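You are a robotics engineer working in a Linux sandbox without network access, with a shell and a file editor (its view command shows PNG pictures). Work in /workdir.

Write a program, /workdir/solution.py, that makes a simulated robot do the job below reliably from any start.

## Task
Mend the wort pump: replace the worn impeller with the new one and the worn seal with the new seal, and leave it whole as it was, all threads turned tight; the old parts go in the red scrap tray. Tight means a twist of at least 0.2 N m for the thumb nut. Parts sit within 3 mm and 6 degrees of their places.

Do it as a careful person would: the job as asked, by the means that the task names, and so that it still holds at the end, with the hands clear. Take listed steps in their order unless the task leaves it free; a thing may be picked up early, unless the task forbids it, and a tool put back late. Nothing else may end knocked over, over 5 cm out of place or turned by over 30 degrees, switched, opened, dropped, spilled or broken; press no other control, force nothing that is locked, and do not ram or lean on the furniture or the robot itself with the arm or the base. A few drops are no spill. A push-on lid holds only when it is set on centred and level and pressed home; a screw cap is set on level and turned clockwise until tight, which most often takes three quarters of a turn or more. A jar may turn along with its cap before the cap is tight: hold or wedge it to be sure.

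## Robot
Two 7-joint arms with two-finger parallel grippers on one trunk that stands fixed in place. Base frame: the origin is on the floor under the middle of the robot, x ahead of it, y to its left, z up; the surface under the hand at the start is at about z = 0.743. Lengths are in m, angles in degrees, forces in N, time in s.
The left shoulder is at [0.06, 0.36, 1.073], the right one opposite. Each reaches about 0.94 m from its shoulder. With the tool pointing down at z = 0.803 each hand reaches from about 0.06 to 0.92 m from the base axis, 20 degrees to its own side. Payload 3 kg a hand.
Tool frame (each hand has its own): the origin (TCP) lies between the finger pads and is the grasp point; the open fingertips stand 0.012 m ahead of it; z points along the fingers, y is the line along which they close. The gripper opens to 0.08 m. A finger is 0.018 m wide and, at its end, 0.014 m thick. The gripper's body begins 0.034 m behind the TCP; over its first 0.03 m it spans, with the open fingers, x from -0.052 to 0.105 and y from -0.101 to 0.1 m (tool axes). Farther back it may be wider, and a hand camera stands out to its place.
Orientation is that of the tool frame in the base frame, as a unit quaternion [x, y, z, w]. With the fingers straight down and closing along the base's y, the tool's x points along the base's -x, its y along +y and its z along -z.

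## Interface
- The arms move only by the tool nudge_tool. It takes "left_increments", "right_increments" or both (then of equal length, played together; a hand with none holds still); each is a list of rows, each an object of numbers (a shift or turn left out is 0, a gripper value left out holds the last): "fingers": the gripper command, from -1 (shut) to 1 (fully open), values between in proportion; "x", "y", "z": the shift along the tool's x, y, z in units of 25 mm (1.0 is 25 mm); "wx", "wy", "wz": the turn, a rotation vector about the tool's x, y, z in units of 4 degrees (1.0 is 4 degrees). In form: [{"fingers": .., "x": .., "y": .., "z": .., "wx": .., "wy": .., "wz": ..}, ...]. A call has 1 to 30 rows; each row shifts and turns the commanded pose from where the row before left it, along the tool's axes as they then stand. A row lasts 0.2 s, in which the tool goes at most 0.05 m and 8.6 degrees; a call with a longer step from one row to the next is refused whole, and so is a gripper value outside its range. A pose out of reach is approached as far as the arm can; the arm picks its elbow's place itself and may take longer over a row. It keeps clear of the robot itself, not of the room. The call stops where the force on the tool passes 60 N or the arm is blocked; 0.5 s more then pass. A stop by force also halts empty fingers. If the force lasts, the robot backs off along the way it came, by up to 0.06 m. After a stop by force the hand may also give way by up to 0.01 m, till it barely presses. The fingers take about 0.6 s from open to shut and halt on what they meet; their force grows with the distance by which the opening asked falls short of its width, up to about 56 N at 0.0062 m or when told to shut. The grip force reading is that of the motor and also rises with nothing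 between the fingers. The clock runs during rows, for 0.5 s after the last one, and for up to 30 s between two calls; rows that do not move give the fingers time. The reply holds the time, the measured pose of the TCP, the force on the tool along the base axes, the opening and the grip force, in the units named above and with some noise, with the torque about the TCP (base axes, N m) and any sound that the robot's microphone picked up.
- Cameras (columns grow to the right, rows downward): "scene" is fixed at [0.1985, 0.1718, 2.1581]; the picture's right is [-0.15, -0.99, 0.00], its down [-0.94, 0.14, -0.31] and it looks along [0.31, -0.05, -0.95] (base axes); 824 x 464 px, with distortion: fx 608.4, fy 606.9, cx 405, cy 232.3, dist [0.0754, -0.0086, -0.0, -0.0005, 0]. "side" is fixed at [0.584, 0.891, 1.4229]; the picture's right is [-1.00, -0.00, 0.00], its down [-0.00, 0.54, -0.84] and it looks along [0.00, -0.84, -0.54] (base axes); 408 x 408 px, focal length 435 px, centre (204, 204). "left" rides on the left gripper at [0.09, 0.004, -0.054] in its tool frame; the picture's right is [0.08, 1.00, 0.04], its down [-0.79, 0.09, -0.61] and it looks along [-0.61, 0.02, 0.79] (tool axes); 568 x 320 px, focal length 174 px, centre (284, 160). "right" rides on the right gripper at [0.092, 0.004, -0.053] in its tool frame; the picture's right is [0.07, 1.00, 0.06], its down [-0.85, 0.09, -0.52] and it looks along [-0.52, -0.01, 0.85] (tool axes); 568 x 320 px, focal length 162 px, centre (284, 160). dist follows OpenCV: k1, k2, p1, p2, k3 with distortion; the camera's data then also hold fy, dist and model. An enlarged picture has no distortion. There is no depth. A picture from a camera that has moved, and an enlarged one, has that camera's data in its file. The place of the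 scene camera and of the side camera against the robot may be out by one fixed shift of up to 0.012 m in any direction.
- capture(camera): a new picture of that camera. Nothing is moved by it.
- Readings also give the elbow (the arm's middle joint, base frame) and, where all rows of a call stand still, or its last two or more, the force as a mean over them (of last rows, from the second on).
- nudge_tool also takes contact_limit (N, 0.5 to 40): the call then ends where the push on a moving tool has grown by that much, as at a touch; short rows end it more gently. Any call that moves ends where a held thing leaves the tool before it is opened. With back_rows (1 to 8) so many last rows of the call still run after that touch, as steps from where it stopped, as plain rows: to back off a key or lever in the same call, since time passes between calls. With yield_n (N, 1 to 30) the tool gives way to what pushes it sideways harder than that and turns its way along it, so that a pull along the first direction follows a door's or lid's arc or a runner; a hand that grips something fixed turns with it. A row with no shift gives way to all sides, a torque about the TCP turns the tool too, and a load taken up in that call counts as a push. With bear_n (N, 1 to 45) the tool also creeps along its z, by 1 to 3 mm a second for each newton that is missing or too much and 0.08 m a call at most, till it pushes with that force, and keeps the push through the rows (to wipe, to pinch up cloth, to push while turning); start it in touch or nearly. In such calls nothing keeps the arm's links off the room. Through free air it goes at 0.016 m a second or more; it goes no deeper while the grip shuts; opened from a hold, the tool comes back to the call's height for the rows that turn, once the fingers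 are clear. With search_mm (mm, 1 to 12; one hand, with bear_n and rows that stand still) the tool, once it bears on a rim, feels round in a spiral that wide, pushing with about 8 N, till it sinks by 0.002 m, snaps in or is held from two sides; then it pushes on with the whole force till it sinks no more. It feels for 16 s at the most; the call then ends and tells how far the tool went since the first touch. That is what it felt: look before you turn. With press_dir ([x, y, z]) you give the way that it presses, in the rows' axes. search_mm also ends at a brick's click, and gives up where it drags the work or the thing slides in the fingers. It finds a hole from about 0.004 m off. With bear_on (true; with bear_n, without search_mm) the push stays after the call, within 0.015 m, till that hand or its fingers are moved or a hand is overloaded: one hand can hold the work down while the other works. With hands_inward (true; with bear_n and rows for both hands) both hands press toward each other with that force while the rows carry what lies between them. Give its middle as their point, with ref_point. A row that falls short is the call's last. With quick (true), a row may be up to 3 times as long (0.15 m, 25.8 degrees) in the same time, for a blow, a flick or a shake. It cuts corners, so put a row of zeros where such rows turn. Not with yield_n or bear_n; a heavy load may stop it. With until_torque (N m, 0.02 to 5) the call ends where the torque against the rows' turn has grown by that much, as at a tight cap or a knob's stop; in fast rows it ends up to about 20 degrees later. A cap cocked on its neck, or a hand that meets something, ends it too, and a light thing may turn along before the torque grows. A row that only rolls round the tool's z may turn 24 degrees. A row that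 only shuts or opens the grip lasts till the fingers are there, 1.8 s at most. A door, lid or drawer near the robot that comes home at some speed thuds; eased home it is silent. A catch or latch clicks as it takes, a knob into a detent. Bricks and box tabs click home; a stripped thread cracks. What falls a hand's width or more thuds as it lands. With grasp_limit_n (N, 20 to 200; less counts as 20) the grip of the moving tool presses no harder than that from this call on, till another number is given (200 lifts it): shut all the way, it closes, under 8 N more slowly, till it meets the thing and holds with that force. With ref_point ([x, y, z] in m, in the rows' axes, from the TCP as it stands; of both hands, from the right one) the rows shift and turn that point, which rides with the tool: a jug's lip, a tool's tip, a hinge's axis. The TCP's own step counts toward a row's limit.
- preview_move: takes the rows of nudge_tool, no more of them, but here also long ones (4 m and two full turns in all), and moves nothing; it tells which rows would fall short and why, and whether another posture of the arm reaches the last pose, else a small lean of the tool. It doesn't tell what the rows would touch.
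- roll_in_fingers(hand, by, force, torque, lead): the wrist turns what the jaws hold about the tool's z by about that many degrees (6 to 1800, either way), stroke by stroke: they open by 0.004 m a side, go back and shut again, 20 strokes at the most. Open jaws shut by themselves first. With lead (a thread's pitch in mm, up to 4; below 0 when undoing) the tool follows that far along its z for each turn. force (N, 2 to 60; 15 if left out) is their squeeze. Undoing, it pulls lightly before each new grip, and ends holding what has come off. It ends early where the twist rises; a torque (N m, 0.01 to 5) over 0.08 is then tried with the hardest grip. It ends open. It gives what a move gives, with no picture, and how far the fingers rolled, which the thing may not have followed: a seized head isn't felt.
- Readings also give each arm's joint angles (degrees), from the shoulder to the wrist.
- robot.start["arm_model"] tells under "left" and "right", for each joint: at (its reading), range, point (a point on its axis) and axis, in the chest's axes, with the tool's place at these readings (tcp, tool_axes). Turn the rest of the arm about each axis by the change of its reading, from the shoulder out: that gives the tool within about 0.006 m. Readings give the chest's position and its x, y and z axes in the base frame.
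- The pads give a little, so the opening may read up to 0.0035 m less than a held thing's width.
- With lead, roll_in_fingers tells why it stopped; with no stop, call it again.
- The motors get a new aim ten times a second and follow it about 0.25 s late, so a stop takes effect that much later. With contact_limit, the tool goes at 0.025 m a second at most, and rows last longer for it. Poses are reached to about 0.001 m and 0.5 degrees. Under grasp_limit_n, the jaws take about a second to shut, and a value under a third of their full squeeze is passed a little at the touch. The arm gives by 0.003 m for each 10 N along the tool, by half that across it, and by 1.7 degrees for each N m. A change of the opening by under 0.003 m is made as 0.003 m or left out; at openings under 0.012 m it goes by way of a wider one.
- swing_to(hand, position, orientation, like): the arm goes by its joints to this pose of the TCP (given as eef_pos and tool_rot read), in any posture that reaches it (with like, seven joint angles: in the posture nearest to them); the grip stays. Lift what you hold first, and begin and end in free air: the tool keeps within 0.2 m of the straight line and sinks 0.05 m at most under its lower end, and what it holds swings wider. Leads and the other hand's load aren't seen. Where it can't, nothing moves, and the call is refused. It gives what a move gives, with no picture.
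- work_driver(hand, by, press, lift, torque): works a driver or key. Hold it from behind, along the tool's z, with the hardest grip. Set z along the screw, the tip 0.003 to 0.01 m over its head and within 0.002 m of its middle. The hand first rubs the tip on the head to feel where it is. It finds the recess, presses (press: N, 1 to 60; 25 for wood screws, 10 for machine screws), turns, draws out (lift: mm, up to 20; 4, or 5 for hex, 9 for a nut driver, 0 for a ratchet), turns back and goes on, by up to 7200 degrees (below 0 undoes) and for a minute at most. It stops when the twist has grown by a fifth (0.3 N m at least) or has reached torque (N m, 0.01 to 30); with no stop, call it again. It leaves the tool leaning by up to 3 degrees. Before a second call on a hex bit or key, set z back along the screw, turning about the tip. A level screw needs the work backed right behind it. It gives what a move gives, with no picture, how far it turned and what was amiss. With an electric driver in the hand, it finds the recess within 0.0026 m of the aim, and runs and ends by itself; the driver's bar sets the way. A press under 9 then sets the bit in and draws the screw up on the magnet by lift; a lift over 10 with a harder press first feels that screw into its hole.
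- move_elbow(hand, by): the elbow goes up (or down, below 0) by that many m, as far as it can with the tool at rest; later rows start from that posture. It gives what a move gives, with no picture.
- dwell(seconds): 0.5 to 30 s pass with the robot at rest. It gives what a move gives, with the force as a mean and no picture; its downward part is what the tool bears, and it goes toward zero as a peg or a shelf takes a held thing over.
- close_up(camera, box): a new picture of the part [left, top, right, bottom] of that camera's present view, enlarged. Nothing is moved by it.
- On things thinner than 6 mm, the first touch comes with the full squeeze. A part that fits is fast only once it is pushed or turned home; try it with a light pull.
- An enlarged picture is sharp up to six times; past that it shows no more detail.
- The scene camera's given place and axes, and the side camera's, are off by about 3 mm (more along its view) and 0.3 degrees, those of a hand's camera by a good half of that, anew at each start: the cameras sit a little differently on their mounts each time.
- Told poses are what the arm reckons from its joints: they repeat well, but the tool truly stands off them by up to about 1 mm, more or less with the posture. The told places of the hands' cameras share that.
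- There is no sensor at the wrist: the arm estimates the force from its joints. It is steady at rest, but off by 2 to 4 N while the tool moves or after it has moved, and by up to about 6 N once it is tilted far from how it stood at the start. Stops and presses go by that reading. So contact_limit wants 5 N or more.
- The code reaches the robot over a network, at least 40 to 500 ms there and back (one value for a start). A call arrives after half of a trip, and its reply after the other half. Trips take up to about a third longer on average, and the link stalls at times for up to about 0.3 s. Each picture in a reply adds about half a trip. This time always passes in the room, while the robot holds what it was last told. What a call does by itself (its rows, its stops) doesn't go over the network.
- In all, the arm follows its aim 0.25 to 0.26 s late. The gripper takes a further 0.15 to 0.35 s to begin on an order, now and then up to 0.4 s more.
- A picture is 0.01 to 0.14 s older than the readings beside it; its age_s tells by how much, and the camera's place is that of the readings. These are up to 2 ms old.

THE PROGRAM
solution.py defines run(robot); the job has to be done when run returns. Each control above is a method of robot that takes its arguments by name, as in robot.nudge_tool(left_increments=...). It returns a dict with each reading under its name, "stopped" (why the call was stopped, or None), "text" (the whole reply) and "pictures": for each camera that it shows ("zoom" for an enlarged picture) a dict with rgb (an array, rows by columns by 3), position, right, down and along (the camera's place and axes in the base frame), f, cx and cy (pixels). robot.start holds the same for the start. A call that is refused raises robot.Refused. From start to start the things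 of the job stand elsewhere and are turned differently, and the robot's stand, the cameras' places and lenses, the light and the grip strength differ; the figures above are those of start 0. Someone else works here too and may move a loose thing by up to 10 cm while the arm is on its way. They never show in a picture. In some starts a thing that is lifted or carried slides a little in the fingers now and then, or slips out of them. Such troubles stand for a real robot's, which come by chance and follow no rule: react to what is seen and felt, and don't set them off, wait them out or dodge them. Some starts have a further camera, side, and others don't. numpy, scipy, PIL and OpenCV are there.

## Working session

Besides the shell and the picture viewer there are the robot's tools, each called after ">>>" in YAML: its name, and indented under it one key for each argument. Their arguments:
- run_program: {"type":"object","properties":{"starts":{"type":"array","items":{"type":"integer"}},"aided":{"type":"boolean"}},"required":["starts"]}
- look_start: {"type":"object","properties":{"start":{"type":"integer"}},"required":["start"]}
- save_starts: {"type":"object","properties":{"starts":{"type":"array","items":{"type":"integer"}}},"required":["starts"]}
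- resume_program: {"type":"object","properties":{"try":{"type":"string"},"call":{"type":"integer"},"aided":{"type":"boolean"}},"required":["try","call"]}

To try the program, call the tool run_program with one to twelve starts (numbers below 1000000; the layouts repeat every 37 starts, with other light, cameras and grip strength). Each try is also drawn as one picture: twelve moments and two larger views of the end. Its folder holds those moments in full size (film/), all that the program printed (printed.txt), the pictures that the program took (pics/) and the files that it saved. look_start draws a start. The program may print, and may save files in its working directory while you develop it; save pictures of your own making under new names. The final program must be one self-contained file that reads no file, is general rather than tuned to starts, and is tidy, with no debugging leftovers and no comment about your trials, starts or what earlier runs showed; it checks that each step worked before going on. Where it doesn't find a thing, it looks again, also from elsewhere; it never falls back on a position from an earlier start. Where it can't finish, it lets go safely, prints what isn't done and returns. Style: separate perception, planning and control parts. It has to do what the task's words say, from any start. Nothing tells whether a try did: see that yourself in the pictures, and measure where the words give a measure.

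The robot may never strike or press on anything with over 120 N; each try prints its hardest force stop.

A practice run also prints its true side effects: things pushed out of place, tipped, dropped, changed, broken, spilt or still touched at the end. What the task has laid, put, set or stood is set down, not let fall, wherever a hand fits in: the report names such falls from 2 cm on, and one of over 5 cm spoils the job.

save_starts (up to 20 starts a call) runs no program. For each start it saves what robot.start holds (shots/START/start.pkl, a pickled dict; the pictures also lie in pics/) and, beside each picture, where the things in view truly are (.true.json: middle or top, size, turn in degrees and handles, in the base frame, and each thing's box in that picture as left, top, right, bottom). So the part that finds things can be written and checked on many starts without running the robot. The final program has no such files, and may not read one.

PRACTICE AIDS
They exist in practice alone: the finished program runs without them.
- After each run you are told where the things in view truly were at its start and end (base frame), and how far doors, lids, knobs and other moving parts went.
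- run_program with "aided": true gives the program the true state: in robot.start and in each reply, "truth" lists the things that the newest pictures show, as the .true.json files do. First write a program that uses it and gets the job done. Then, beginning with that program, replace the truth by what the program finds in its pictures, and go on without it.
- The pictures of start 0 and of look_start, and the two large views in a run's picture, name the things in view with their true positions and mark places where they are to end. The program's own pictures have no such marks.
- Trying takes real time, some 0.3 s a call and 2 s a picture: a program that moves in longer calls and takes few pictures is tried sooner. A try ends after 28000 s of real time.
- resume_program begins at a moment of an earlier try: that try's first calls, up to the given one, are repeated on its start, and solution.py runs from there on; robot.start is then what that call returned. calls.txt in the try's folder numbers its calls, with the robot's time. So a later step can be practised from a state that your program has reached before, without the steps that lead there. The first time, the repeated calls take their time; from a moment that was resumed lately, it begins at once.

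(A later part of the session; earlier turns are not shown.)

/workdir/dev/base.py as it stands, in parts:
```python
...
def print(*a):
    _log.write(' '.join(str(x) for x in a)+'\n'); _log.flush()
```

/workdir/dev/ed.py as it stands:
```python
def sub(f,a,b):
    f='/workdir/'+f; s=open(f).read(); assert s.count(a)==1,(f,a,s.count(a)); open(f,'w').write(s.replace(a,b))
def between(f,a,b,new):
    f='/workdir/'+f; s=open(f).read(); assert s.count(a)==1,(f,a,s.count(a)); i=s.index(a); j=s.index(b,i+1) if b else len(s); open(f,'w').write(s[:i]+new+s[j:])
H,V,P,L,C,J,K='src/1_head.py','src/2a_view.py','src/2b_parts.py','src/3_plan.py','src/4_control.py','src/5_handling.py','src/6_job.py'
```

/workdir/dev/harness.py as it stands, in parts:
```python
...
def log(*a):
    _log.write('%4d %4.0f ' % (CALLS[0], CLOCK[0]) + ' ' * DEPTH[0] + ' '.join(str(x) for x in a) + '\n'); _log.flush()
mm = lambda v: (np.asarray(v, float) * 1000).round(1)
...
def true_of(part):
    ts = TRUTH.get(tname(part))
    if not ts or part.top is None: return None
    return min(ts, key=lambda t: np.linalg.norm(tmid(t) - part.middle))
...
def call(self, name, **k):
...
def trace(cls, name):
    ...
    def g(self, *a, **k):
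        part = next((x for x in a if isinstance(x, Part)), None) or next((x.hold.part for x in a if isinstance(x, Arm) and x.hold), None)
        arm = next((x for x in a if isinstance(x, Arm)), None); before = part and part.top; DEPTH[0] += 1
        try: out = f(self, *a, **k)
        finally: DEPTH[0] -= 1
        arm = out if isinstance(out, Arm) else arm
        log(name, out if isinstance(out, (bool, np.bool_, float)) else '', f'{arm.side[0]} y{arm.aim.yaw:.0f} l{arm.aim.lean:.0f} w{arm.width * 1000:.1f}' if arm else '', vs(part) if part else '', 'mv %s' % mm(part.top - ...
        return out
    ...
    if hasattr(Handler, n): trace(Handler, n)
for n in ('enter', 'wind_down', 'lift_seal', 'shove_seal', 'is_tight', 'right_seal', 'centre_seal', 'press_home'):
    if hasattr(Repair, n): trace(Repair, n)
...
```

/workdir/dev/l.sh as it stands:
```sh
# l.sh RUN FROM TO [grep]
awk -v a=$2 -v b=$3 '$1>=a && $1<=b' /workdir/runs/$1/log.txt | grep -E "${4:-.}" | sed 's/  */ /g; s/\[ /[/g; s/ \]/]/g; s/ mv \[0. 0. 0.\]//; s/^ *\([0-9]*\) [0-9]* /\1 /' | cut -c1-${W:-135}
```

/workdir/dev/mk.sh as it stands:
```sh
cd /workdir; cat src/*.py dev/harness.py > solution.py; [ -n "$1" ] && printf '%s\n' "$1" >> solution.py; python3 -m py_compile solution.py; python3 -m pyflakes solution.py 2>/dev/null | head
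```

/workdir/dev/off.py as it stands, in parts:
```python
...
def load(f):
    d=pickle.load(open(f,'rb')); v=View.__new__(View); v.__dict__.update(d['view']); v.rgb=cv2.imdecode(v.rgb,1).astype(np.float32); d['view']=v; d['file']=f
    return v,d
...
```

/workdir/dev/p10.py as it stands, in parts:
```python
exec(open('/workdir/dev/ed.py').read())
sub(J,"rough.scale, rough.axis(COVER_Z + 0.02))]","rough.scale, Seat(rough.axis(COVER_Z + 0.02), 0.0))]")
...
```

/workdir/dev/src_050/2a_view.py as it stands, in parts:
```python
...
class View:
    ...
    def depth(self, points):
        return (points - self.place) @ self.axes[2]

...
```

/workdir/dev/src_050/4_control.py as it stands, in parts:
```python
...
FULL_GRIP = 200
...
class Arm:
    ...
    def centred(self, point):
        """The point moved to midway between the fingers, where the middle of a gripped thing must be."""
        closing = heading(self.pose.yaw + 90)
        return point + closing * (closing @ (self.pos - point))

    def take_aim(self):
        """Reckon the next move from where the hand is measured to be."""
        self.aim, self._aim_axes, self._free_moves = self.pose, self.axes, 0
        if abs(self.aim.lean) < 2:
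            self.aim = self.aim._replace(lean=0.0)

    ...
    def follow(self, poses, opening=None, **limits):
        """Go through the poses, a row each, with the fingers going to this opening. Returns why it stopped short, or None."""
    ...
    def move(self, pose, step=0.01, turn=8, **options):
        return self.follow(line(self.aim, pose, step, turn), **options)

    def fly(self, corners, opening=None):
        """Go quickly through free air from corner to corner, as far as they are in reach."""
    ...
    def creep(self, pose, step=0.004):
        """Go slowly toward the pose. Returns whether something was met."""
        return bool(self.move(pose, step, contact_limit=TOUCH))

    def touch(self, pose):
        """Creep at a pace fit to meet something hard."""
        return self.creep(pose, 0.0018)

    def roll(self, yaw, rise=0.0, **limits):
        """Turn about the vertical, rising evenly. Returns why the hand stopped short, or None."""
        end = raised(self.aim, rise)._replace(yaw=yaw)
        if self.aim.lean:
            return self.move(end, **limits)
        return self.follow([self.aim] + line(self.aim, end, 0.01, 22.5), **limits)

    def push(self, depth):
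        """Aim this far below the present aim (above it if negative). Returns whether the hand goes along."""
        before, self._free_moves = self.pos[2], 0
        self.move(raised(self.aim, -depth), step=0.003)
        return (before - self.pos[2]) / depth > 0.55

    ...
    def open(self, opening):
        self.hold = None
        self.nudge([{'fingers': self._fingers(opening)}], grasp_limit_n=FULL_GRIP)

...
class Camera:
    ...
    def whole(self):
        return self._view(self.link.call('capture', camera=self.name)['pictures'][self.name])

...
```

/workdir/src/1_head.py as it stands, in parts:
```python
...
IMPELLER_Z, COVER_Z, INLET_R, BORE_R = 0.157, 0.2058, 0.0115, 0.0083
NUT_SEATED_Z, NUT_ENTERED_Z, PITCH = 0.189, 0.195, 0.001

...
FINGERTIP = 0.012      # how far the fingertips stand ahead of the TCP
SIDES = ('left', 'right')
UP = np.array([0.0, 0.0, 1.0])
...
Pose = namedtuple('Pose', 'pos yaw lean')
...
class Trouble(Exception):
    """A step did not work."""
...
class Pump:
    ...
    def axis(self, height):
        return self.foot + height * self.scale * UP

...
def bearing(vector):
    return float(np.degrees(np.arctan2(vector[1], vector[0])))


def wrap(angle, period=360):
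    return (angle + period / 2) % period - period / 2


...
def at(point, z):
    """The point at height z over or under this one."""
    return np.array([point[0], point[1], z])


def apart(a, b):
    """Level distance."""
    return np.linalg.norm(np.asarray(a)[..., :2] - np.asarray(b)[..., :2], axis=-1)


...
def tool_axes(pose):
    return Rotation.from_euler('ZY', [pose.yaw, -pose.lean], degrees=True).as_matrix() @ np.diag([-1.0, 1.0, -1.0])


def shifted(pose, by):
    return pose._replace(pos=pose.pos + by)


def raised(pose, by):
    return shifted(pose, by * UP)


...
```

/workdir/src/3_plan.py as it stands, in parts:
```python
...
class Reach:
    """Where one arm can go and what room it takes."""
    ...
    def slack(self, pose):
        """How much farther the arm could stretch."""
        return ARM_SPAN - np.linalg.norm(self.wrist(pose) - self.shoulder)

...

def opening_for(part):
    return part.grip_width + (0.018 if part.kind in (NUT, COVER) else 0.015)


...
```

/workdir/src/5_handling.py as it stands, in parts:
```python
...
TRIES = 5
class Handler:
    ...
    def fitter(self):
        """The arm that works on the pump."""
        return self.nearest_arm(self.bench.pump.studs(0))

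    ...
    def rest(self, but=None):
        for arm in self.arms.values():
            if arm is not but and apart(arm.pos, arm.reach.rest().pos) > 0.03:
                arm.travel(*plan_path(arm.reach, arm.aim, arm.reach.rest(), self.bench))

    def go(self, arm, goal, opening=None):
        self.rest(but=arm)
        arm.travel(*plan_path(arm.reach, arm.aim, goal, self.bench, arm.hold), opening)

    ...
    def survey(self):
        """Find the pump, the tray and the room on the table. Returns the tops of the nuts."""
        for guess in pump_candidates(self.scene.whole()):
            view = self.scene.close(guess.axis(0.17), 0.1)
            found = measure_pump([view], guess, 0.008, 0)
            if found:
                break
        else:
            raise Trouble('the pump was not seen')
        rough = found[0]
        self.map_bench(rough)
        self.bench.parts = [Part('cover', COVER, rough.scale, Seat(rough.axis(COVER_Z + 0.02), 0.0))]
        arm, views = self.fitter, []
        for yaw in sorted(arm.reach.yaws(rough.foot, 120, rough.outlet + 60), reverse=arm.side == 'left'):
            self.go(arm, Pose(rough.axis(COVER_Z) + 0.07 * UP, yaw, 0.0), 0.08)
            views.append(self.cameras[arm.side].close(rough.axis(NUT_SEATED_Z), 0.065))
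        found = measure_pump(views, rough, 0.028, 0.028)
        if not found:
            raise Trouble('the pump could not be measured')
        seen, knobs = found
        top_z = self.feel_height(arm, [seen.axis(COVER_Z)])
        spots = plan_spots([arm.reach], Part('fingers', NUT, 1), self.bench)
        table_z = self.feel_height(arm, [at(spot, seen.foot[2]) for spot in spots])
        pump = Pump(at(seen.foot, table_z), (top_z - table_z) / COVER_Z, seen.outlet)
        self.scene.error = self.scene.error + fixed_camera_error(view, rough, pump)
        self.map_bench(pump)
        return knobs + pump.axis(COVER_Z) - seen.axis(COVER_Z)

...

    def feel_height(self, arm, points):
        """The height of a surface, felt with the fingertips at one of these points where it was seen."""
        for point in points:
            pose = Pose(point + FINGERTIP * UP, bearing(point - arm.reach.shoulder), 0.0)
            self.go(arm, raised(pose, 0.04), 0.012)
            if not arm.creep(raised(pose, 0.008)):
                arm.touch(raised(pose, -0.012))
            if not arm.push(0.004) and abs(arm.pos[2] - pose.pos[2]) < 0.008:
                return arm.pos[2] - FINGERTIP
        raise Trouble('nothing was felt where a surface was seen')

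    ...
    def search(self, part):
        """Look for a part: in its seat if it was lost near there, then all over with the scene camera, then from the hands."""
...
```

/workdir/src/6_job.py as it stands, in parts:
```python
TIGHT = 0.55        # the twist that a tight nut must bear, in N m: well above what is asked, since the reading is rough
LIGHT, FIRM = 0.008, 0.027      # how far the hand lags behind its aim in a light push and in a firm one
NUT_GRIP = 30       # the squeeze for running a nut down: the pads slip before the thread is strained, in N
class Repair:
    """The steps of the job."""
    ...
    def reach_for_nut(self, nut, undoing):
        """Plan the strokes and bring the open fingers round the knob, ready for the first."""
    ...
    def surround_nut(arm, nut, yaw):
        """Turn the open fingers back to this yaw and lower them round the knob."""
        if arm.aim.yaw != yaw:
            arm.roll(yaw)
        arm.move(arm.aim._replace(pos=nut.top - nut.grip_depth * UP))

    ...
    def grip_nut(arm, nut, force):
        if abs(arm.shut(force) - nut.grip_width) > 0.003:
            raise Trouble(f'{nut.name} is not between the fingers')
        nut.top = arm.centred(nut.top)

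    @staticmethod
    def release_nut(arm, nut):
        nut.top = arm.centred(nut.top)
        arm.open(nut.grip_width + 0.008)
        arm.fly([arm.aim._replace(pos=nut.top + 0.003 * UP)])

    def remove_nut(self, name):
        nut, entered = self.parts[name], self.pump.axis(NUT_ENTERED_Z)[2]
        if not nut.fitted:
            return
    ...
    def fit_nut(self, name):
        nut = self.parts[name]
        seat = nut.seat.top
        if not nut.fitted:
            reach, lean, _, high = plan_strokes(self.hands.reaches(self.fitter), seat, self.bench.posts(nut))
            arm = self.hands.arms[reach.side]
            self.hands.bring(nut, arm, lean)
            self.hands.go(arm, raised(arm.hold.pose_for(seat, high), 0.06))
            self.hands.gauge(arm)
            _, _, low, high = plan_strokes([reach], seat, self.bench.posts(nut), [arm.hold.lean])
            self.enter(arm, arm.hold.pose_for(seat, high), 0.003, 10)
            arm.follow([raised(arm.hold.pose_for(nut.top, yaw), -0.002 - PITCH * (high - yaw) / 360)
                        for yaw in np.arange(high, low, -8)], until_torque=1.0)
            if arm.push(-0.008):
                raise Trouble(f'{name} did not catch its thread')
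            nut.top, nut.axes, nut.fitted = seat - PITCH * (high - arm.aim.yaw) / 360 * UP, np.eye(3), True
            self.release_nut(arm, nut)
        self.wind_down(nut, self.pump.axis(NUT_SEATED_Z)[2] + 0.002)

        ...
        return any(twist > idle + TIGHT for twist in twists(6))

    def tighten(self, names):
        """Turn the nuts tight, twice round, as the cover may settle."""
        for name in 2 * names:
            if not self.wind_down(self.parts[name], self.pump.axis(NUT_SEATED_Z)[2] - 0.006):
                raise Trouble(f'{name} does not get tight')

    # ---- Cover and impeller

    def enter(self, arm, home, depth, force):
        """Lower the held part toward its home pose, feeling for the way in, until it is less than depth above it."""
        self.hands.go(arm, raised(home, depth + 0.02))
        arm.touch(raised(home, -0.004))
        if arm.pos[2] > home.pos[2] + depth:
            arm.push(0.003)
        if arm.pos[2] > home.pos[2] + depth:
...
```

```bash
cd /workdir && cat > dev/x1.py <<'E'
RESUME=('051_start25',926,'tighten the nuts'); UNTIL='tighten the nuts'
def x(self,names):
    nut=self.parts['nut 3']; arm=self.fitter
    for a in self.hands.arms.values(): a.take_aim()
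    def tr(tag):
        c=TRUTH['pump cover'][0]
        log('X',tag,[(true_of(self.parts[n])['yaw'],true_of(self.parts[n])['foot_top_z'][0]) for n in names],c['yaw'],c['tilt'],c['foot_top_z'],'T',arm.twist)
    def rif(by,tq,force=30):
        r=arm.link.call('roll_in_fingers',hand=arm.side,by=by,force=force,torque=tq,lead=1.0); arm.take_aim()
        tr('rif %s %s '%(by,tq)+' '.join([l for l in r['text'].split('\n') if l.startswith(('fingers'))][:6]))
    for i in range(4): arm.link.call('dwell',seconds=30); self.hands.scene.whole(); tr('dwell')
    arm,(_,_,low,high)=self.reach_for_nut(nut,False); tr('reach')
    self.surround_nut(arm,nut,high); tr('open')
    arm.roll(low); tr('open roll'); arm.roll(high); tr('open roll')
    for i in range(2):
        self.surround_nut(arm,nut,high); self.grip_nut(arm,nut,NUT_GRIP)
        for y in np.linspace(high,low,5)[1:]: arm.roll(y,-0.0002); tr('g30')
        self.release_nut(arm,nut)
    for i in range(4): arm.link.call('dwell',seconds=30); self.hands.scene.whole(); tr('dwell')
Repair.tighten=x
E
sh dev/mk.sh "$(cat dev/x1.py)"
```

```text
(no output)
```

>>> resume_program:
  try: "051_start25"
  call: 926
  aided: true

```text
start 25: the program ran to its end; ended at 2167 s after 40 calls; force stops 0; side effects: the hand isn't clear of pump nut; picture: runs/054_start25/film.png
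truly, at the start (base frame, m): new impeller middle [0.87, 0.382, 0.773], turned 23.0 degrees; new seal middle [0.805, 0.486, 0.769], turned -13.0 degrees; pump cover middle [0.714, 0.26, 0.933], turned -82.0 degrees; thumb nut middle [0.766, 0.251, 0.931], turned -98.0 degrees; thumb nut middle [0.706, 0.321, 0.931], turned -145.0 degrees; thumb nut middle [0.667, 0.237, 0.929], turned -140.0 degrees; scrap tray top [0.703, -0.149, 0.754], turned -68.0 degrees
truly, at the end (base frame, m): new seal middle [0.713, 0.267, 0.896], turned -29.0 degrees; pump cover middle [0.714, 0.261, 0.934], turned -82.0 degrees; thumb nut middle [0.766, 0.251, 0.929], turned -43.0 degrees; thumb nut middle [0.705, 0.321, 0.928], turned -125.0 degrees; thumb nut middle [0.667, 0.237, 0.929], turned 22.0 degrees; worn impeller middle [0.66, -0.157, 0.777], turned -67.0 degrees; worn seal middle [0.742, -0.123, 0.756], turned -46.0 degrees; scrap tray top [0.703, -0.149, 0.754], turned -68.0 degrees; seal rest middle [0.808, 0.486, 0.758], turned -102.0 degrees; leaflet middle [1.058, 0.103, 0.885], turned -66.0 degrees; red scrap tray middle [0.703, -0.149, 0.764], turned -68.0 degrees
The pump is mended.
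```

```bash
cd /workdir && awk '{print}' runs/054_start25/log.txt | sed 's/  */ /g; s/the twist at the wrist//' | cut -c1-220
```

```text
 926 0 ===== tighten the nuts
 928 1893 X dwell [(-134.0, 0.906), (-56.0, 0.907), (167.0, 0.908)] -82.0 1 [0.897, 0.971] T -0.36
 930 1925 X dwell [(-134.0, 0.906), (-56.0, 0.907), (167.0, 0.908)] -82.0 1 [0.897, 0.971] T -0.34
 932 1956 X dwell [(-134.0, 0.906), (-56.0, 0.907), (167.0, 0.908)] -82.0 1 [0.897, 0.971] T -0.36
 934 1988 X dwell [(-134.0, 0.906), (-56.0, 0.907), (167.0, 0.908)] -82.0 1 [0.897, 0.971] T -0.33
 938 2001 X reach [(-134.0, 0.906), (-56.0, 0.907), (167.0, 0.908)] -82.0 1 [0.897, 0.971] T -0.04
 939 2002 X open [(-134.0, 0.906), (-56.0, 0.907), (167.0, 0.908)] -82.0 1 [0.897, 0.971] T -0.08
 940 2006 X open roll [(-134.0, 0.906), (-56.0, 0.907), (167.0, 0.908)] -82.0 1 [0.897, 0.971] T -0.19
 941 2009 X open roll [(-134.0, 0.906), (-55.0, 0.907), (167.0, 0.908)] -82.0 1 [0.897, 0.971] T -0.21
 944 2014 X g30 [(-134.0, 0.906), (-55.0, 0.907), (96.0, 0.908)] -82.0 1 [0.897, 0.971] T -0.09
 945 2016 X g30 [(-134.0, 0.906), (-55.0, 0.907), (25.0, 0.908)] -82.0 1 [0.897, 0.971] T -0.15
 946 2018 X g30 [(-134.0, 0.906), (-55.0, 0.907), (-46.0, 0.908)] -82.0 1 [0.897, 0.971] T -0.1
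 947 2020 X g30 [(-133.0, 0.906), (-55.0, 0.907), (-118.0, 0.908)] -82.0 1 [0.897, 0.971] T -0.15
 953 2031 X g30 [(-130.0, 0.906), (-51.0, 0.907), (177.0, 0.907)] -82.0 1 [0.897, 0.97] T -0.06
 954 2033 X g30 [(-129.0, 0.906), (-50.0, 0.907), (109.0, 0.907)] -82.0 1 [0.897, 0.97] T 0.09
 955 2035 X g30 [(-128.0, 0.906), (-49.0, 0.907), (41.0, 0.907)] -82.0 1 [0.897, 0.97] T -0.19
 956 2037 X g30 [(-126.0, 0.906), (-46.0, 0.907), (21.0, 0.907)] -82.0 1 [0.897, 0.97] T 0.01
 960 2072 X dwell [(-125.0, 0.906), (-43.0, 0.907), (22.0, 0.907)] -82.0 1 [0.897, 0.97] T -0.1
 962 2103 X dwell [(-125.0, 0.906), (-43.0, 0.907), (22.0, 0.907)] -82.0 1 [0.897, 0.97] T -0.11
 964 2134 X dwell [(-125.0, 0.906), (-43.0, 0.907), (22.0, 0.907)] -82.0 1 [0.897, 0.97] T -0.1
 966 2166 X dwell [(-125.0, 0.906), (-43.0, 0.907), (22.0, 0.907)] -82.0 1 [0.897, 0.97] T -0.12
```

```bash
cd /workdir && tail -1 runs/053_start25/calls.txt && cat > dev/x1.py <<'E'
RESUME=('051_start25',926,'tighten the nuts'); UNTIL='tighten the nuts'
def x(self,names):
    arm=self.fitter
    for a in self.hands.arms.values(): a.take_aim()
    def tr(tag):
        c=TRUTH['pump cover'][0]
        log('X',tag,[int(true_of(self.parts[n])['yaw']) for n in names],c['yaw'],c['tilt'],'T',arm.twist)
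    arm.move(raised(arm.aim,0.05)); tr('up')
    for i in range(2):
        for d in (1,-1)*3: arm.roll(arm.aim.yaw+60*d)
        tr('air')
    arm.link.call('dwell',seconds=30); arm.roll(arm.aim.yaw+1); tr('dwell')
    for n in names*2:
        nut=self.parts[n]; nut.top=at(nut.top,self.pump.axis(NUT_SEATED_Z)[2])
        arm,(_,_,low,high)=self.reach_for_nut(nut,False)
        self.surround_nut(arm,nut,high); self.grip_nut(arm,nut,FULL_GRIP); tr(n)
        for d in (15,15,30,30): arm.roll(arm.aim.yaw-d); tr('  %d'%d)
        self.release_nut(arm,nut)
    self.hands.rest(); self.hands.scene.whole(); tr('rest')
    arm.link.call('dwell',seconds=30); self.hands.scene.whole(); tr('dwell')
Repair.tighten=x
E
sh dev/mk.sh "$(cat dev/x1.py)"
```

```text
968 2064.3 s nudge_tool
```

>>> resume_program:
  try: "053_start25"
  call: 968
  aided: true

```text
start 25: the program ran to its end; ended at 2273 s after 92 calls; force stops 0; side effects: pump nut was turned back after it was tightened; picture: runs/055_start25/film.png
truly, at the start (base frame, m): new impeller middle [0.87, 0.382, 0.773], turned 23.0 degrees; new seal middle [0.805, 0.486, 0.769], turned -13.0 degrees; pump cover middle [0.714, 0.26, 0.933], turned -82.0 degrees; thumb nut middle [0.766, 0.251, 0.931], turned -98.0 degrees; thumb nut middle [0.706, 0.321, 0.931], turned -145.0 degrees; thumb nut middle [0.667, 0.237, 0.929], turned -140.0 degrees; scrap tray top [0.703, -0.149, 0.754], turned -68.0 degrees
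truly, at the end (base frame, m): new seal middle [0.713, 0.267, 0.895], turned -29.0 degrees; pump cover middle [0.714, 0.261, 0.934], turned -83.0 degrees; thumb nut middle [0.766, 0.251, 0.929], turned -158.0 degrees; thumb nut middle [0.706, 0.321, 0.928], turned -62.0 degrees; thumb nut middle [0.667, 0.237, 0.929], turned -82.0 degrees; worn impeller middle [0.66, -0.157, 0.777], turned -67.0 degrees; worn seal middle [0.742, -0.123, 0.756], turned -46.0 degrees; scrap tray top [0.703, -0.149, 0.754], turned -68.0 degrees
The pump is mended.
```

```bash
cd /workdir && awk '{$1="";print}' runs/055_start25/log.txt | sed 's/  */ /g; s/ X / /' | cut -c1-220
```

```text
 0 ===== tighten the nuts
 2066 up [-80, -14, 18] -83.0 1 T -0.27
 2077 air [-80, -14, 18] -83.0 1 T -0.33
 2087 air [-80, -14, 18] -83.0 1 T -0.17
 2119 dwell [-80, -14, 18] -83.0 1 T -0.14
 2130 nut 1 [-79, -14, 18] -83.0 1 T -0.36
 2131 15 [-80, -14, 18] -83.0 1 T 0.47
 2132 15 [-80, -14, 18] -83.0 1 T 0.17
 2134 30 [-80, -14, 18] -83.0 1 T 0.15
 2136 30 [-80, -14, 18] -83.0 1 T 0.13
 2149 nut 2 [-80, -14, 18] -83.0 1 T -0.08
 2151 15 [-80, -29, 18] -83.0 1 T -0.03
 2152 15 [-80, -43, 18] -83.0 1 T -0.13
 2153 30 [-80, -73, 19] -83.0 1 T -0.21
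 2155 30 [-78, -104, 20] -83.0 0 T -0.1
 2169 nut 3 [-66, -86, 27] -83.0 1 T -0.03
 2170 15 [-65, -85, 13] -83.0 1 T 0.08
 2171 15 [-64, -84, 10] -83.0 0 T 0.0
 2173 30 [-64, -84, -18] -83.0 0 T 0.26
 2174 30 [-64, -84, -45] -83.0 0 T 0.53
 2188 nut 1 [-64, -84, -46] -83.0 0 T 0.0
 2190 15 [-64, -84, -46] -83.0 0 T 0.23
 2191 15 [-64, -84, -46] -83.0 0 T 0.7
 2192 30 [-64, -84, -46] -83.0 0 T 0.66
 2194 30 [-64, -84, -46] -83.0 0 T 0.17
 2207 nut 2 [-64, -84, -45] -83.0 0 T -0.19
 2209 15 [-64, -99, -45] -83.0 0 T 0.06
 2210 15 [-64, -114, -45] -83.0 0 T -0.13
 2212 30 [-64, -137, -45] -83.0 0 T 0.02
 2213 30 [-64, -165, -45] -83.0 0 T -0.04
 2226 nut 3 [-63, -160, -40] -83.0 0 T -0.06
 2228 15 [-62, -160, -49] -83.0 0 T -0.08
 2229 15 [-62, -159, -51] -83.0 0 T -0.1
 2230 30 [-62, -158, -75] -83.0 0 T 0.21
 2232 30 [-62, -158, -82] -83.0 0 T -0.1
 2241 rest [-62, -158, -82] -83.0 0 T -0.13
 2273 dwell [-62, -158, -82] -83.0 0 T -0.14
```

```bash
cd /workdir && cat > /tmp/a.py <<'E'
import pickle,glob
for run in sorted(glob.glob('/workdir/runs/0[345]*')):
    try: h=open(run+'/rec.pkl','rb')
    except: continue
    R=[]
    while True:
        try: R.append(pickle.load(h))
        except Exception: break
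    if len(R)<30: continue
    def first(n):
        return next((r['truth'][n] for r in R if n in r['truth']),None)
    T=R[-1]['truth']
    if not first('worn seal') or 'new seal' not in T: continue
    f=lambda ts:' '.join(str([round(1000*z) for z in t['foot_top_z']]).replace(' ','') for t in ts)
    print(run[14:],'seal',f(first('worn seal')),first('worn seal')[0]['size'][2],f(T['new seal']),T['new seal'][0]['size'][2],'imp',f(first('worn impeller')),f(T['new impeller']),'cover',f(first('pump cover')),f(T['pump cover']),'nuts',f(first('thumb nut')))
E
python3 /tmp/a.py | tail -22
```

```text
Traceback (most recent call last):
  File "/tmp/a.py", line 15, in <module>
    print(run[14:],'seal',f(first('worn seal')),first('worn seal')[0]['size'][2],f(T['new seal']),T['new seal'][0]['size'][2],'imp',f(first('worn impeller')),f(T['new impeller']),'cover',f(first('pump cover')),f(T['pump cover']),'nuts',f(first('thumb nut')))
                                                                                                                                    ~^^^^^^^^^^^^^^^^^^^^^^^^
  File "/tmp/a.py", line 14, in <lambda>
    f=lambda ts:' '.join(str([round(1000*z) for z in t['foot_top_z']]).replace(' ','') for t in ts)
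                                                                                                ^^
TypeError: 'NoneType' object is not iterable
```

```bash
cd /workdir && sed -i 's/for t in ts)$/for t in ts or [])/' /tmp/a.py && python3 /tmp/a.py | tail -22
```

```text
039_start0 seal [884,889] 0.005 [884,889] 0.005 imp [863,908] [863,909] cover [889,959] [889,959] nuts [898,942] [899,942] [898,941]
039_start1 seal [863,867] 0.005 [755,760] 0.005 imp [844,884] [738,778] cover [867,929] [738,800] nuts [875,913] [875,913] [875,913]
040_start1 seal [863,867] 0.005 [755,760] 0.005 imp [844,884] [738,778] cover [867,929] [738,800] nuts [875,913] [875,913] [875,913]
040_start14 seal [877,882] 0.005 [877,882] 0.005 imp [857,900] [857,900] cover [882,949] [882,949] nuts [890,932] [890,932] [890,932]
040_start16 seal [873,878] 0.005 [873,878] 0.005 imp [854,896] [733,793] cover [878,943] [878,943] nuts [886,926] [887,927] [888,928]
040_start17 seal [873,878] 0.005 [751,756] 0.005 imp [852,897] [734,779] cover [878,947] [734,803] nuts [887,929] [889,931] [888,931]
040_start18 seal [865,870] 0.005 [757,762] 0.005 imp [846,886] [741,781] cover [870,931] [741,803] nuts [878,916] [877,915] [877,915]
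040_start19 seal [875,879] 0.005 [767,771] 0.005 imp [856,896] [750,790] cover [879,941] [750,812] nuts [888,926] [887,926] [888,926]
040_start20 seal [866,870] 0.005 [756,760] 0.005 imp [847,887] [740,781] cover [870,933] [740,802] nuts [879,918] [878,917] [878,917]
040_start22 seal [863,868] 0.005 [753,758] 0.005 imp [844,885] [737,778] cover [867,930] [737,800] nuts [877,915] [877,916] [875,914]
040_start23 seal [873,877] 0.005 [862,913] 0.005 imp [854,894] [854,895] cover [877,939] [947,1008] nuts [885,923] [886,924] [886,924]
040_start24 seal [874,879] 0.005 [766,771] 0.005 imp [855,895] [749,790] cover [878,940] [749,811] nuts [886,924] [886,924] [887,926]
040_start7 seal [885,890] 0.005 [885,890] 0.005 imp [864,909] [734,801] cover [890,959] [890,959] nuts [898,941] [900,942] [898,941]
045_start23 seal [753,758] 0.005 [875,883] 0.005 imp [753,793] [854,895] cover [750,811] [750,811] nuts [750,788] [750,788] [750,788]
046_start23 seal [753,758] 0.005 [880,886] 0.005 imp [753,793] [854,894] cover [750,811] [750,811] nuts [750,788] [750,788] [750,788]
047_start23 seal [753,758] 0.005 [878,886] 0.005 imp [753,793] [854,895] cover [750,811] [750,811] nuts [750,788] [750,788] [750,788]
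048_start23 seal [753,758] 0.005 [864,911] 0.005 imp [753,793] [854,894] cover [750,811] [750,811] nuts [750,788] [750,788] [750,788]
049_start23 seal [753,758] 0.005 [876,886] 0.005 imp [753,793] [854,895] cover [750,811] [750,811] nuts [750,788] [750,788] [750,788]
051_start1 seal [863,867] 0.005 [863,868] 0.005 imp [844,884] [844,884] cover [867,929] [867,930] nuts [875,913] [875,913] [875,913]
051_start23 seal [873,877] 0.005 [873,877] 0.005 imp [854,894] [854,894] cover [877,939] [877,938] nuts [885,923] [886,924] [886,924]
051_start25 seal [893,898] 0.005 [893,898] 0.005 imp [871,917] [871,917] cover [898,969] [898,969] nuts [909,953] [908,953] [907,952]
051_start7 seal [885,890] 0.005 [762,767] 0.005 imp [864,909] [6,51] cover [890,959] [747,815] nuts [898,941] [900,942] [898,941]
```

```bash
cd /workdir && cat > dev/x1.py <<'E'
RESUME=('051_start25',667,'tighten the nuts'); UNTIL='tighten the nuts'
def x(self,names):
    arm=self.fitter; nuts=[self.parts[n] for n in names]
    def tr(tag):
        c=TRUTH['pump cover'][0]
        log('X',tag,[int(true_of(n)['yaw']) for n in nuts],[round(1000*true_of(n)['foot_top_z'][0]) for n in nuts],c['tilt'],mm(c['foot_top_z']))
    for i in range(2):
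        H=[self.hands.feel_height(arm,[n.top]) for n in nuts]
        log('X felt',mm(np.array(H)-self.pump.axis(NUT_SEATED_Z)[2]),'counted',mm([n.top[2]-self.pump.axis(NUT_SEATED_Z)[2] for n in nuts]))
    log('X inlet',mm(self.hands.feel_height(arm,[self.pump.axis(COVER_Z)])-self.pump.axis(COVER_Z)[2]))
    tr('start')
    def turn(nut,by):
        arm,(_,_,low,high)=self.reach_for_nut(nut,False); y0=true_of(nut)['yaw']
        left=by
        while left>0:
            d=min(left,high-low); left-=d; y=min(high,(high+low+d)/2)
            self.surround_nut(arm,nut,y); t0=arm.twist; self.grip_nut(arm,nut,FULL_GRIP)
            arm.roll(y-d,-PITCH*d/360); t1=arm.twist; nut.top=nut.top-PITCH*d/360*UP
            self.release_nut(arm,nut)
        tr('%s by %.0f lost %.0f T %.2f %.2f %.2f'%(nut.name,by,wrap(true_of(nut)['yaw']-y0+by),t0,t1,arm.twist))
    z=self.pump.axis(NUT_SEATED_Z)[2]+0.0008
    for n,h in zip(nuts,H):
        n.top=at(n.top,h); turn(n,(h-z)/PITCH*360)
    for r in range(9):
        for n in nuts: turn(n,75)
    self.hands.rest(); self.hands.scene.whole(); tr('rest')
Repair.tighten=x
E
sh dev/mk.sh "$(cat dev/x1.py)"
```

```text
(no output)
```

>>> resume_program:
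  try: "051_start25"
  call: 667
  aided: true

```text
start 25: the program ran to its end; ended at 2146 s after 342 calls; force stops 0; side effects: none; picture: runs/056_start25/film.png
truly, at the start (base frame, m): new impeller middle [0.87, 0.382, 0.773], turned 23.0 degrees; new seal middle [0.805, 0.486, 0.769], turned -13.0 degrees; pump cover middle [0.714, 0.26, 0.933], turned -82.0 degrees; thumb nut middle [0.766, 0.251, 0.931], turned -98.0 degrees; thumb nut middle [0.706, 0.321, 0.931], turned -145.0 degrees; thumb nut middle [0.667, 0.237, 0.929], turned -140.0 degrees; scrap tray top [0.703, -0.149, 0.754], turned -68.0 degrees
truly, at the end (base frame, m): new impeller middle [0.713, 0.267, 0.894], turned 30.0 degrees; new seal middle [0.714, 0.267, 0.895], turned -27.0 degrees; pump cover middle [0.713, 0.26, 0.933], turned -82.0 degrees; thumb nut middle [0.766, 0.251, 0.929], turned 87.0 degrees; thumb nut middle [0.706, 0.321, 0.929], turned 51.0 degrees; thumb nut middle [0.667, 0.237, 0.929], turned -139.0 degrees; worn impeller middle [0.66, -0.157, 0.777], turned -67.0 degrees; worn seal middle [0.742, -0.123, 0.756], turned -46.0 degrees; scrap tray top [0.703, -0.149, 0.754], turned -68.0 degrees
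The pump is mended.
```

```bash
cd /workdir && grep -E " X |TROUB|CRASH|TEXT" runs/056_start25/log.txt | awk '{$1="";print}'  | sed 's/  */ /g; s/ X / /; s/,//g; s/\. / /g' | cut -c1-220
```

```text
 1491 felt [1.1 1.4 1.3] counted [1.7 1.7 1.7]
 1520 felt [1.4 1.4 1.4] counted [1.7 1.7 1.7]
 1529 inlet -0.2
 1529 start [-3 34 169] [908 909 909] 0 [898 969.]
 1548 nut 1 by 214 lost -0 T -0.19 -0.20 -0.33 [143 34 169] [908 909 909] 0 [898 969.]
 1570 nut 2 by 214 lost -0 T -0.01 -0.08 -0.04 [143 -180 169] [908 908 909] 0 [898 969.]
 1593 nut 3 by 214 lost -0 T -0.01 -0.13 -0.18 [143 -180 -45] [908 908 908] 0 [898 969.]
 1616 nut 1 by 75 lost 0 T 0.02 -0.21 -0.34 [68 -180 -45] [908 908 908] 0 [898 969.]
 1636 nut 2 by 75 lost 0 T -0.20 -0.03 -0.23 [68 105 -45] [908 908 908] 0 [898 969.]
 1656 nut 3 by 75 lost -1 T -0.34 -0.16 -0.14 [68 105 -121] [908 908 908] 0 [898 969.]
 1676 nut 1 by 75 lost -1 T 0.06 -0.31 -0.27 [-8 105 -121] [907 908 908] 0 [898 969.]
 1695 nut 2 by 75 lost 0 T -0.23 -0.08 -0.09 [-8 30 -121] [907 907 908] 0 [898 969.]
 1714 nut 3 by 75 lost 0 T -0.05 -0.19 -0.14 [-8 30 164] [907 907 907] 0 [898 969.]
 1734 nut 1 by 75 lost 0 T -0.06 -0.04 0.06 [-83 30 164] [907 907 907] 0 [898 969.]
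 1755 nut 2 by 75 lost 1 T -0.05 -0.17 -0.13 [-83 -44 164] [907 907 907] 0 [898 969.]
 1775 nut 3 by 75 lost 0 T -0.09 0.02 0.00 [-83 -44 89] [907 907 907] 0 [898 969.]
 1796 nut 1 by 75 lost 0 T 0.11 -0.13 -0.13 [-158 -44 89] [907 907 907] 0 [898 969.]
 1816 nut 2 by 75 lost -1 T -0.13 -0.16 -0.20 [-158 -120 89] [907 907 907] 0 [898 969.]
 1836 nut 3 by 75 lost -1 T -0.21 -0.18 -0.12 [-158 -120 13] [907 907 907] 0 [898 969.]
 1856 nut 1 by 75 lost -1 T -0.16 -0.16 -0.23 [126 -120 13] [907 907 907] 0 [898 969.]
 1876 nut 2 by 75 lost 0 T -0.17 0.05 0.03 [126 165 13] [907 907 907] 0 [898 969.]
 1896 nut 3 by 75 lost 0 T -0.07 -0.17 -0.08 [126 165 -62] [907 907 907] 0 [898 969.]
 1915 nut 1 by 75 lost 0 T -0.17 -0.06 -0.17 [51 165 -62] [906 907 907] 0 [898 969.]
 1935 nut 2 by 75 lost 9 T -0.33 0.26 -0.09 [51 99 -62] [907 907 907] 0 [898 969.]
 1955 nut 3 by 75 lost 2 T -0.24 0.53 -0.19 [51 99 -135] [907 907 907] 0 [898 969.]
 1975 nut 1 by 75 lost 75 T -0.14 0.32 -0.17 [51 99 -135] [907 907 907] 0 [898 969.]
 1995 nut 2 by 75 lost 66 T -0.12 0.25 -0.26 [51 90 -135] [907 907 907] 0 [898 969.]
 2016 nut 3 by 75 lost 74 T -0.23 0.54 -0.15 [51 90 -136] [907 907 907] 0 [898 969.]
 2036 nut 1 by 75 lost 75 T -0.16 0.49 0.05 [51 90 -136] [907 907 907] 0 [898 969.]
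 2056 nut 2 by 75 lost 73 T -0.08 0.26 -0.26 [51 88 -136] [907 907 907] 0 [898 969.]
 2077 nut 3 by 75 lost 73 T -0.17 0.34 -0.13 [51 88 -138] [907 907 907] 0 [898 969.]
 2097 nut 1 by 75 lost 75 T -0.19 0.39 -0.03 [51 88 -138] [907 907 907] 0 [898 969.]
 2118 nut 2 by 75 lost 74 T -0.19 0.15 -0.14 [51 87 -138] [907 907 907] 0 [898 969.]
 2138 nut 3 by 75 lost 74 T -0.06 0.19 -0.10 [51 87 -139] [907 907 907] 0 [898 969.]
 2145 rest [51 87 -139] [907 907 907] 0 [898 969.]
```

```bash
cd /workdir && cat > /tmp/a.py <<'E'
exec(open('/workdir/dev/off.py').read())
for s in range(37):
    st=pickle.load(open(f'/workdir/shots/{s}/start.pkl','rb'))
    T=json.load(open(glob.glob(f'/workdir/shots/{s}/**/*scene*.true.json',recursive=True)[0]))
    T=T['things'] if isinstance(T,dict) else T
    nuts=np.array([[*t['centre'][:2],t['foot_top_z'][1]] for t in T if t['name']=='thumb nut'])
    R=[Reach(side,np.array(st['chest position'])+st['arm_model'][side]['point'][0]) for side in SIDES]
    if len(nuts)<3: print(s,'nuts',len(nuts)); continue
    r=min(R,key=lambda r:apart(nuts,r.shoulder).max())
    sl=[r.slack(Pose(n+0.02*UP,0,0)) for n in nuts]
    if min(sl)<0.03: print(s,r.side,np.round(sl,3),'other',np.round([[q for q in R if q is not r][0].slack(Pose(n+0.02*UP,0,0)) for n in nuts],3))
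E
python3 /tmp/a.py; cat > /tmp/b.py <<'E'
import glob,re,numpy as np
for run in ['040_start14','040_start16','051_start23','051_start25','056_start25']:
    R=[l for l in open('/workdir/runs/'+run+'/raw.txt')]; o=[]
    for a,b in zip(R,R[1:]):
        if int(re.search(r'wz=(\S+)',a)[1])>60 and re.search(r'f=-?0',b) and 'n=1 ' in b and 'f= ' in a: o.append(float(re.search(r'T=(\S+)',a)[1])-float(re.search(r'T=(\S+)',b)[1]))
    print(run,' '.join('%.0f'%(100*x) for x in o))
E
python3 /tmp/b.py
```

```text
4 right [-0.02  -0.027  0.053] other [-0.047  0.015  0.038]
17 left [-0.007  0.052  0.086] other [-0.011 -0.029  0.058]
23 left [0.025 0.088 0.102] other [-0.01  -0.013  0.061]
24 left [-0.007  0.066  0.061] other [-0.057 -0.039  0.024]
36 left [0.028 0.092 0.114] other [0.038 0.027 0.108]
040_start14 4 2 -9 -3 -4 -1 -3 4 -1 8 -1 2 6 15 9 4 24
040_start16 -1 1 -2 -6 2 1 3 1 0 2 -4 2 3 0 1 10
051_start23 -4 -5 -2 -1 -4 -3 -1 7 4 -4 -6 -3 -7 -11 50 45 51 40 52 44 41 34 51 54 31 4 28 40 26 25
051_start25 6 1 -4 -3 -1 -2 -1 -2 1 -3 -5 -3 2 0 2 0 -3 44 45 13 38 44 34 33 16 10 9 30 6 38 31 16 29 46 24 38 25 11 11 39 48 35 -8 38 42 24 28 11 16 5 17 32 8 13 13 14 18 45 52 48 23 3 -8 15 55 45 46 36 49
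056_start25 -2 -6 -1 1 6 -3 -5 -2 -5 -3 -6 -1 2 6 -2 -1 1 1 18 35 78 48 45 63 48 48 51 39 13 31
```

```bash
cd /workdir && cp -r src dev/src_056 && cat > dev/p11.py <<'E'
exec(open('/workdir/dev/ed.py').read())
sub(H,"0.189, 0.195, 0.001","0.1886, 0.195, 0.001")
sub(K,"TIGHT = 0.55        # the twist that a tight nut must bear, in N m: well above what is asked, since the reading is rough",
      "TIGHT = 0.3         # the twist that a tight nut must bear, in N m: more than is asked, since the reading is rough")
sub(K,'''    def release_nut(arm, nut):
        nut.top = arm.centred(nut.top)
        arm.open(nut.grip_width + 0.008)
        arm.fly([arm.aim._replace(pos=nut.top + 0.003 * UP)])
''','''    def release_nut(arm, nut):
        """Returns the twist that the nut bore: by so much the reading falls as the fingers open."""
        nut.top, twist = arm.centred(nut.top), arm.twist
        arm.open(nut.grip_width + 0.008)
        twist -= arm.twist
        arm.fly([arm.aim._replace(pos=nut.top + 0.003 * UP)])
        return twist
''')
between(K,"        self.wind_down(nut, self.pump.axis(NUT_SEATED_Z)[2] + 0.002)","    # ---- Cover and impeller",'''        self.wind_down(nut, nut.top[2] - self.pump.axis(NUT_SEATED_Z + 0.0015)[2], NUT_GRIP)

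    def wind_down(self, nut, depth, force):
        """Turn a nut clockwise as far as would sink it by this depth. Returns the twist that it bore at the end."""
        arm, (_, _, low, high) = self.reach_for_nut(nut, False)
        count, twist = int(np.ceil(360 * depth / PITCH / (high - low))), 0.0
        for _ in range(count):
            self.surround_nut(arm, nut, high)
            self.grip_nut(arm, nut, force)
            arm.roll(high - 360 * depth / PITCH / count, -depth / count)
            nut.top = at(nut.top, max(nut.top[2] - depth / count, self.pump.axis(NUT_SEATED_Z)[2]))
            twist = self.release_nut(arm, nut)
        return twist

    def feel_gaps(self, nuts):
        """How far each nut stands above the cover, by touching their tops and the cover's."""
        tops = [part.top for part in [self.parts['cover']] + nuts]
        lean = least_lean(self.fitter.reach, tops)
        inlet, *heights = (self.hands.feel_height(self.fitter, [top], lean) for top in tops)
        for nut, height in zip(nuts, heights):
            nut.top = at(nut.top, height)
        return np.array(heights) - inlet + (COVER_Z - NUT_SEATED_Z) * self.pump.scale

    def tighten(self, names):
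        """Bring the nuts to one height and go round them a little at a time, until each has twice borne the twist.

        A nut that got ahead of the others would tip the cover, and be forced back when they follow.
        """
        nuts = [self.parts[name] for name in names]
        gaps, proofs = self.feel_gaps(nuts), np.zeros(len(nuts))
        depths = gaps - min(gaps.min(), 0.0003)
        for lap in range(2 * TRIES):
            proofs += [self.wind_down(nut, depth, NUT_GRIP + 4 * lap) > TIGHT for nut, depth in zip(nuts, depths)]
            if proofs.min() >= 2:
                break
            depths = np.full(len(nuts), PITCH * (60 + 7 * lap) / 360)
        if proofs.min() < 2 or self.feel_gaps(nuts).max() > 0.0015:
            raise Trouble('the nuts do not get tight on the cover')

''')
sub(L,"def opening_for(part):",'''def touch_pose(reach, point, lean):
    """The pose, facing away from the shoulder, in which the lowest part of the fingertips is at this point."""
    pose = Pose(point, bearing(point - reach.shoulder), lean)
    return shifted(pose, -tool_axes(pose) @ (0.008 * np.sign(lean), 0, FINGERTIP))


def least_lean(reach, points):
    """The least lean with which the fingertips reach all these points."""
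    return next((lean for lean in range(0, 20, 4) if min(reach.slack(touch_pose(reach, point, lean)) for point in points) > 0), 20)


def opening_for(part):''')
between(J,"    def feel_height(self, arm, points):","        raise Trouble('nothing was felt",'''    def feel_height(self, arm, points, lean):
        """The height of a surface, felt with the fingertips at one of these points where it was seen."""
        for point in points:
            pose = touch_pose(arm.reach, point, lean)
            self.go(arm, raised(pose, 0.04), 0.012)
            if not arm.creep(raised(pose, 0.008)):
                arm.touch(raised(pose, -0.012))
            if not arm.push(0.004) and abs(arm.pos[2] - pose.pos[2]) < 0.008:
                return point[2] + arm.pos[2] - pose.pos[2]
''')
sub(J,"        top_z = self.feel_height(arm, [seen.axis(COVER_Z)])\n","        lean = least_lean(arm.reach, [seen.axis(COVER_Z)])\n        top_z = self.feel_height(arm, [seen.axis(COVER_Z)], lean)\n")
sub(J,"for spot in spots])\n        pump =","for spot in spots], lean)\n        pump =")
sub('dev/harness.py',"'is_tight', ","'feel_gaps', ")
sub('dev/harness.py',"out if isinstance(out, (bool, np.bool_, float)) else ''","out if isinstance(out, (bool, np.bool_)) else round(out, 4) if isinstance(out, float) else mm(out) if isinstance(out, np.ndarray) else ''")
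E
python3 dev/p11.py && sh dev/mk.sh; sh dev/l.sh 051_start1 540 560; awk '$1>=543 && $1<=553' runs/051_start1/raw.txt | cut -c1-170; sed -n 546,553p runs/051_start1/calls.txt; grep -n "nut 2" runs/051_start1/log.txt | head -4 | cut -c1-170
```

```text
547 wind_down False nut 1 [0.64 0.212 0.896] tilt 0/0 ERR [0.4 0. 0.2] 
547 ===== put nut 2 on
551 !MOVED thumb nut [0.454 0.244 0.757] -> [0.436 0.224 0.76] 28.0 -102.0 137
551 sight True l y-60 l0 w41.9 nut 2 [0.452 0.241 0.757] tilt 0/137 ERR [16. 17.2 -2.7] mv [-2.6 -4.1 0.] sup 0.69
552 !MOVED thumb nut [0.436 0.224 0.76] -> [0.399 0.18 0.757] -102.0 -110.0 180
552 TEXT heard: thud
556 grasp False l y-60 l0 w41.9 nut 2 [0.452 0.241 0.757] tilt 0/180 ERR [53. 61.2 0.3] 
559 sight False l y-60 l0 w41.9 nut 2 [0.452 0.241 0.757] tilt 0/180 ERR [53. 61.2 0.3] sup 0.08
543 l n=1 dz=4.6 wz=0 f= [] p=[0.6406, 0.2116, 0.9131] F=[0.0, 1.1, 1.6] T=0.05 w=0.0322 q=[  8  20   6 101] 
544 l n=1 dz=0.0 wz=0 f=-1.0 [30] p=[0.6403, 0.2117, 0.913] F=[0.4, 1.0, 1.5] T=0.06 w=0.0239 q=[  8  20   6 101] 
545 l n=14 dz=0.8 wz=285 f= [] p=[0.6407, 0.2119, 0.9125] F=[0.0, 1.3, 2.8] T=0.11 w=0.0239 q=[ -35   32   53 -164] 
546 l n=1 dz=0.0 wz=0 f=-0.19 [200] p=[0.6408, 0.2124, 0.9123] F=[-0.5, 1.8, 2.6] T=0.15 w=0.0317 q=[ -35   32   53 -164] 
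547 l n=1 dz=-4.9 wz=0 f= [] p=[0.6406, 0.2119, 0.9168] F=[-0.6, -0.5, 0.1] T=0.06 w=0.032 q=[ -36   32   53 -164] 
548 l n=5 dz=-187.1 wz=0 f= [] p=[0.6402, 0.2121, 1.104] F=[1.7, 0.1, 0.3] T=-0.05 w=0.032 q=[ -46   17   66 -175] 
550 l n=11 dz=271.5 wz=-0 f=0.053 [] p=[0.4543, 0.245, 0.8334] F=[2.3, 0.5, 1.3] T=0.13 w=0.0419 q=[ 16   7   0 -44] 
552 l n=3 dz=23.8 wz=-0 f= [] p=[0.4515, 0.2416, 0.8099] F=[1.1, 2.1, 0.7] T=-0.03 w=0.0419 q=[ 16  11   0 -43] 
553 l n=9 dz=35.0 wz=0 f= [7] p=[0.4517, 0.241, 0.775] F=[0.2, -0.3, 0.5] T=0.15 w=0.0419 q=[ 16  18   0 -42] 
546 941.9 s nudge_tool
547 945.8 s swing_to
548 948.6 s nudge_tool
549 948.7 s close_up
550 950.1 s nudge_tool
551 952.5 s nudge_tool
552 954.2 s nudge_tool
553 955.6 s nudge_tool
8:  33   49    nut 2 [0.68  0.143 0.894] tilt 0/0 ERR [-0.6 -0.3  0.4]
19: 104  178 ===== take nut 2 off
20: 165  291 gauge  l y80 l0 w23.6 nut 2 [0.681 0.143 0.937] tilt 0/0 ERR [-0.2 -0.4  1.4] mv [0. 0. 0.]  sup 1.00
21: 169  298 gauge  l y80 l0 w23.6 nut 2 [0.456 0.244 0.817] tilt 0/0 ERR [-0.4 -0.5  1.1] mv [0. 0. 0.]  sup 1.00
```

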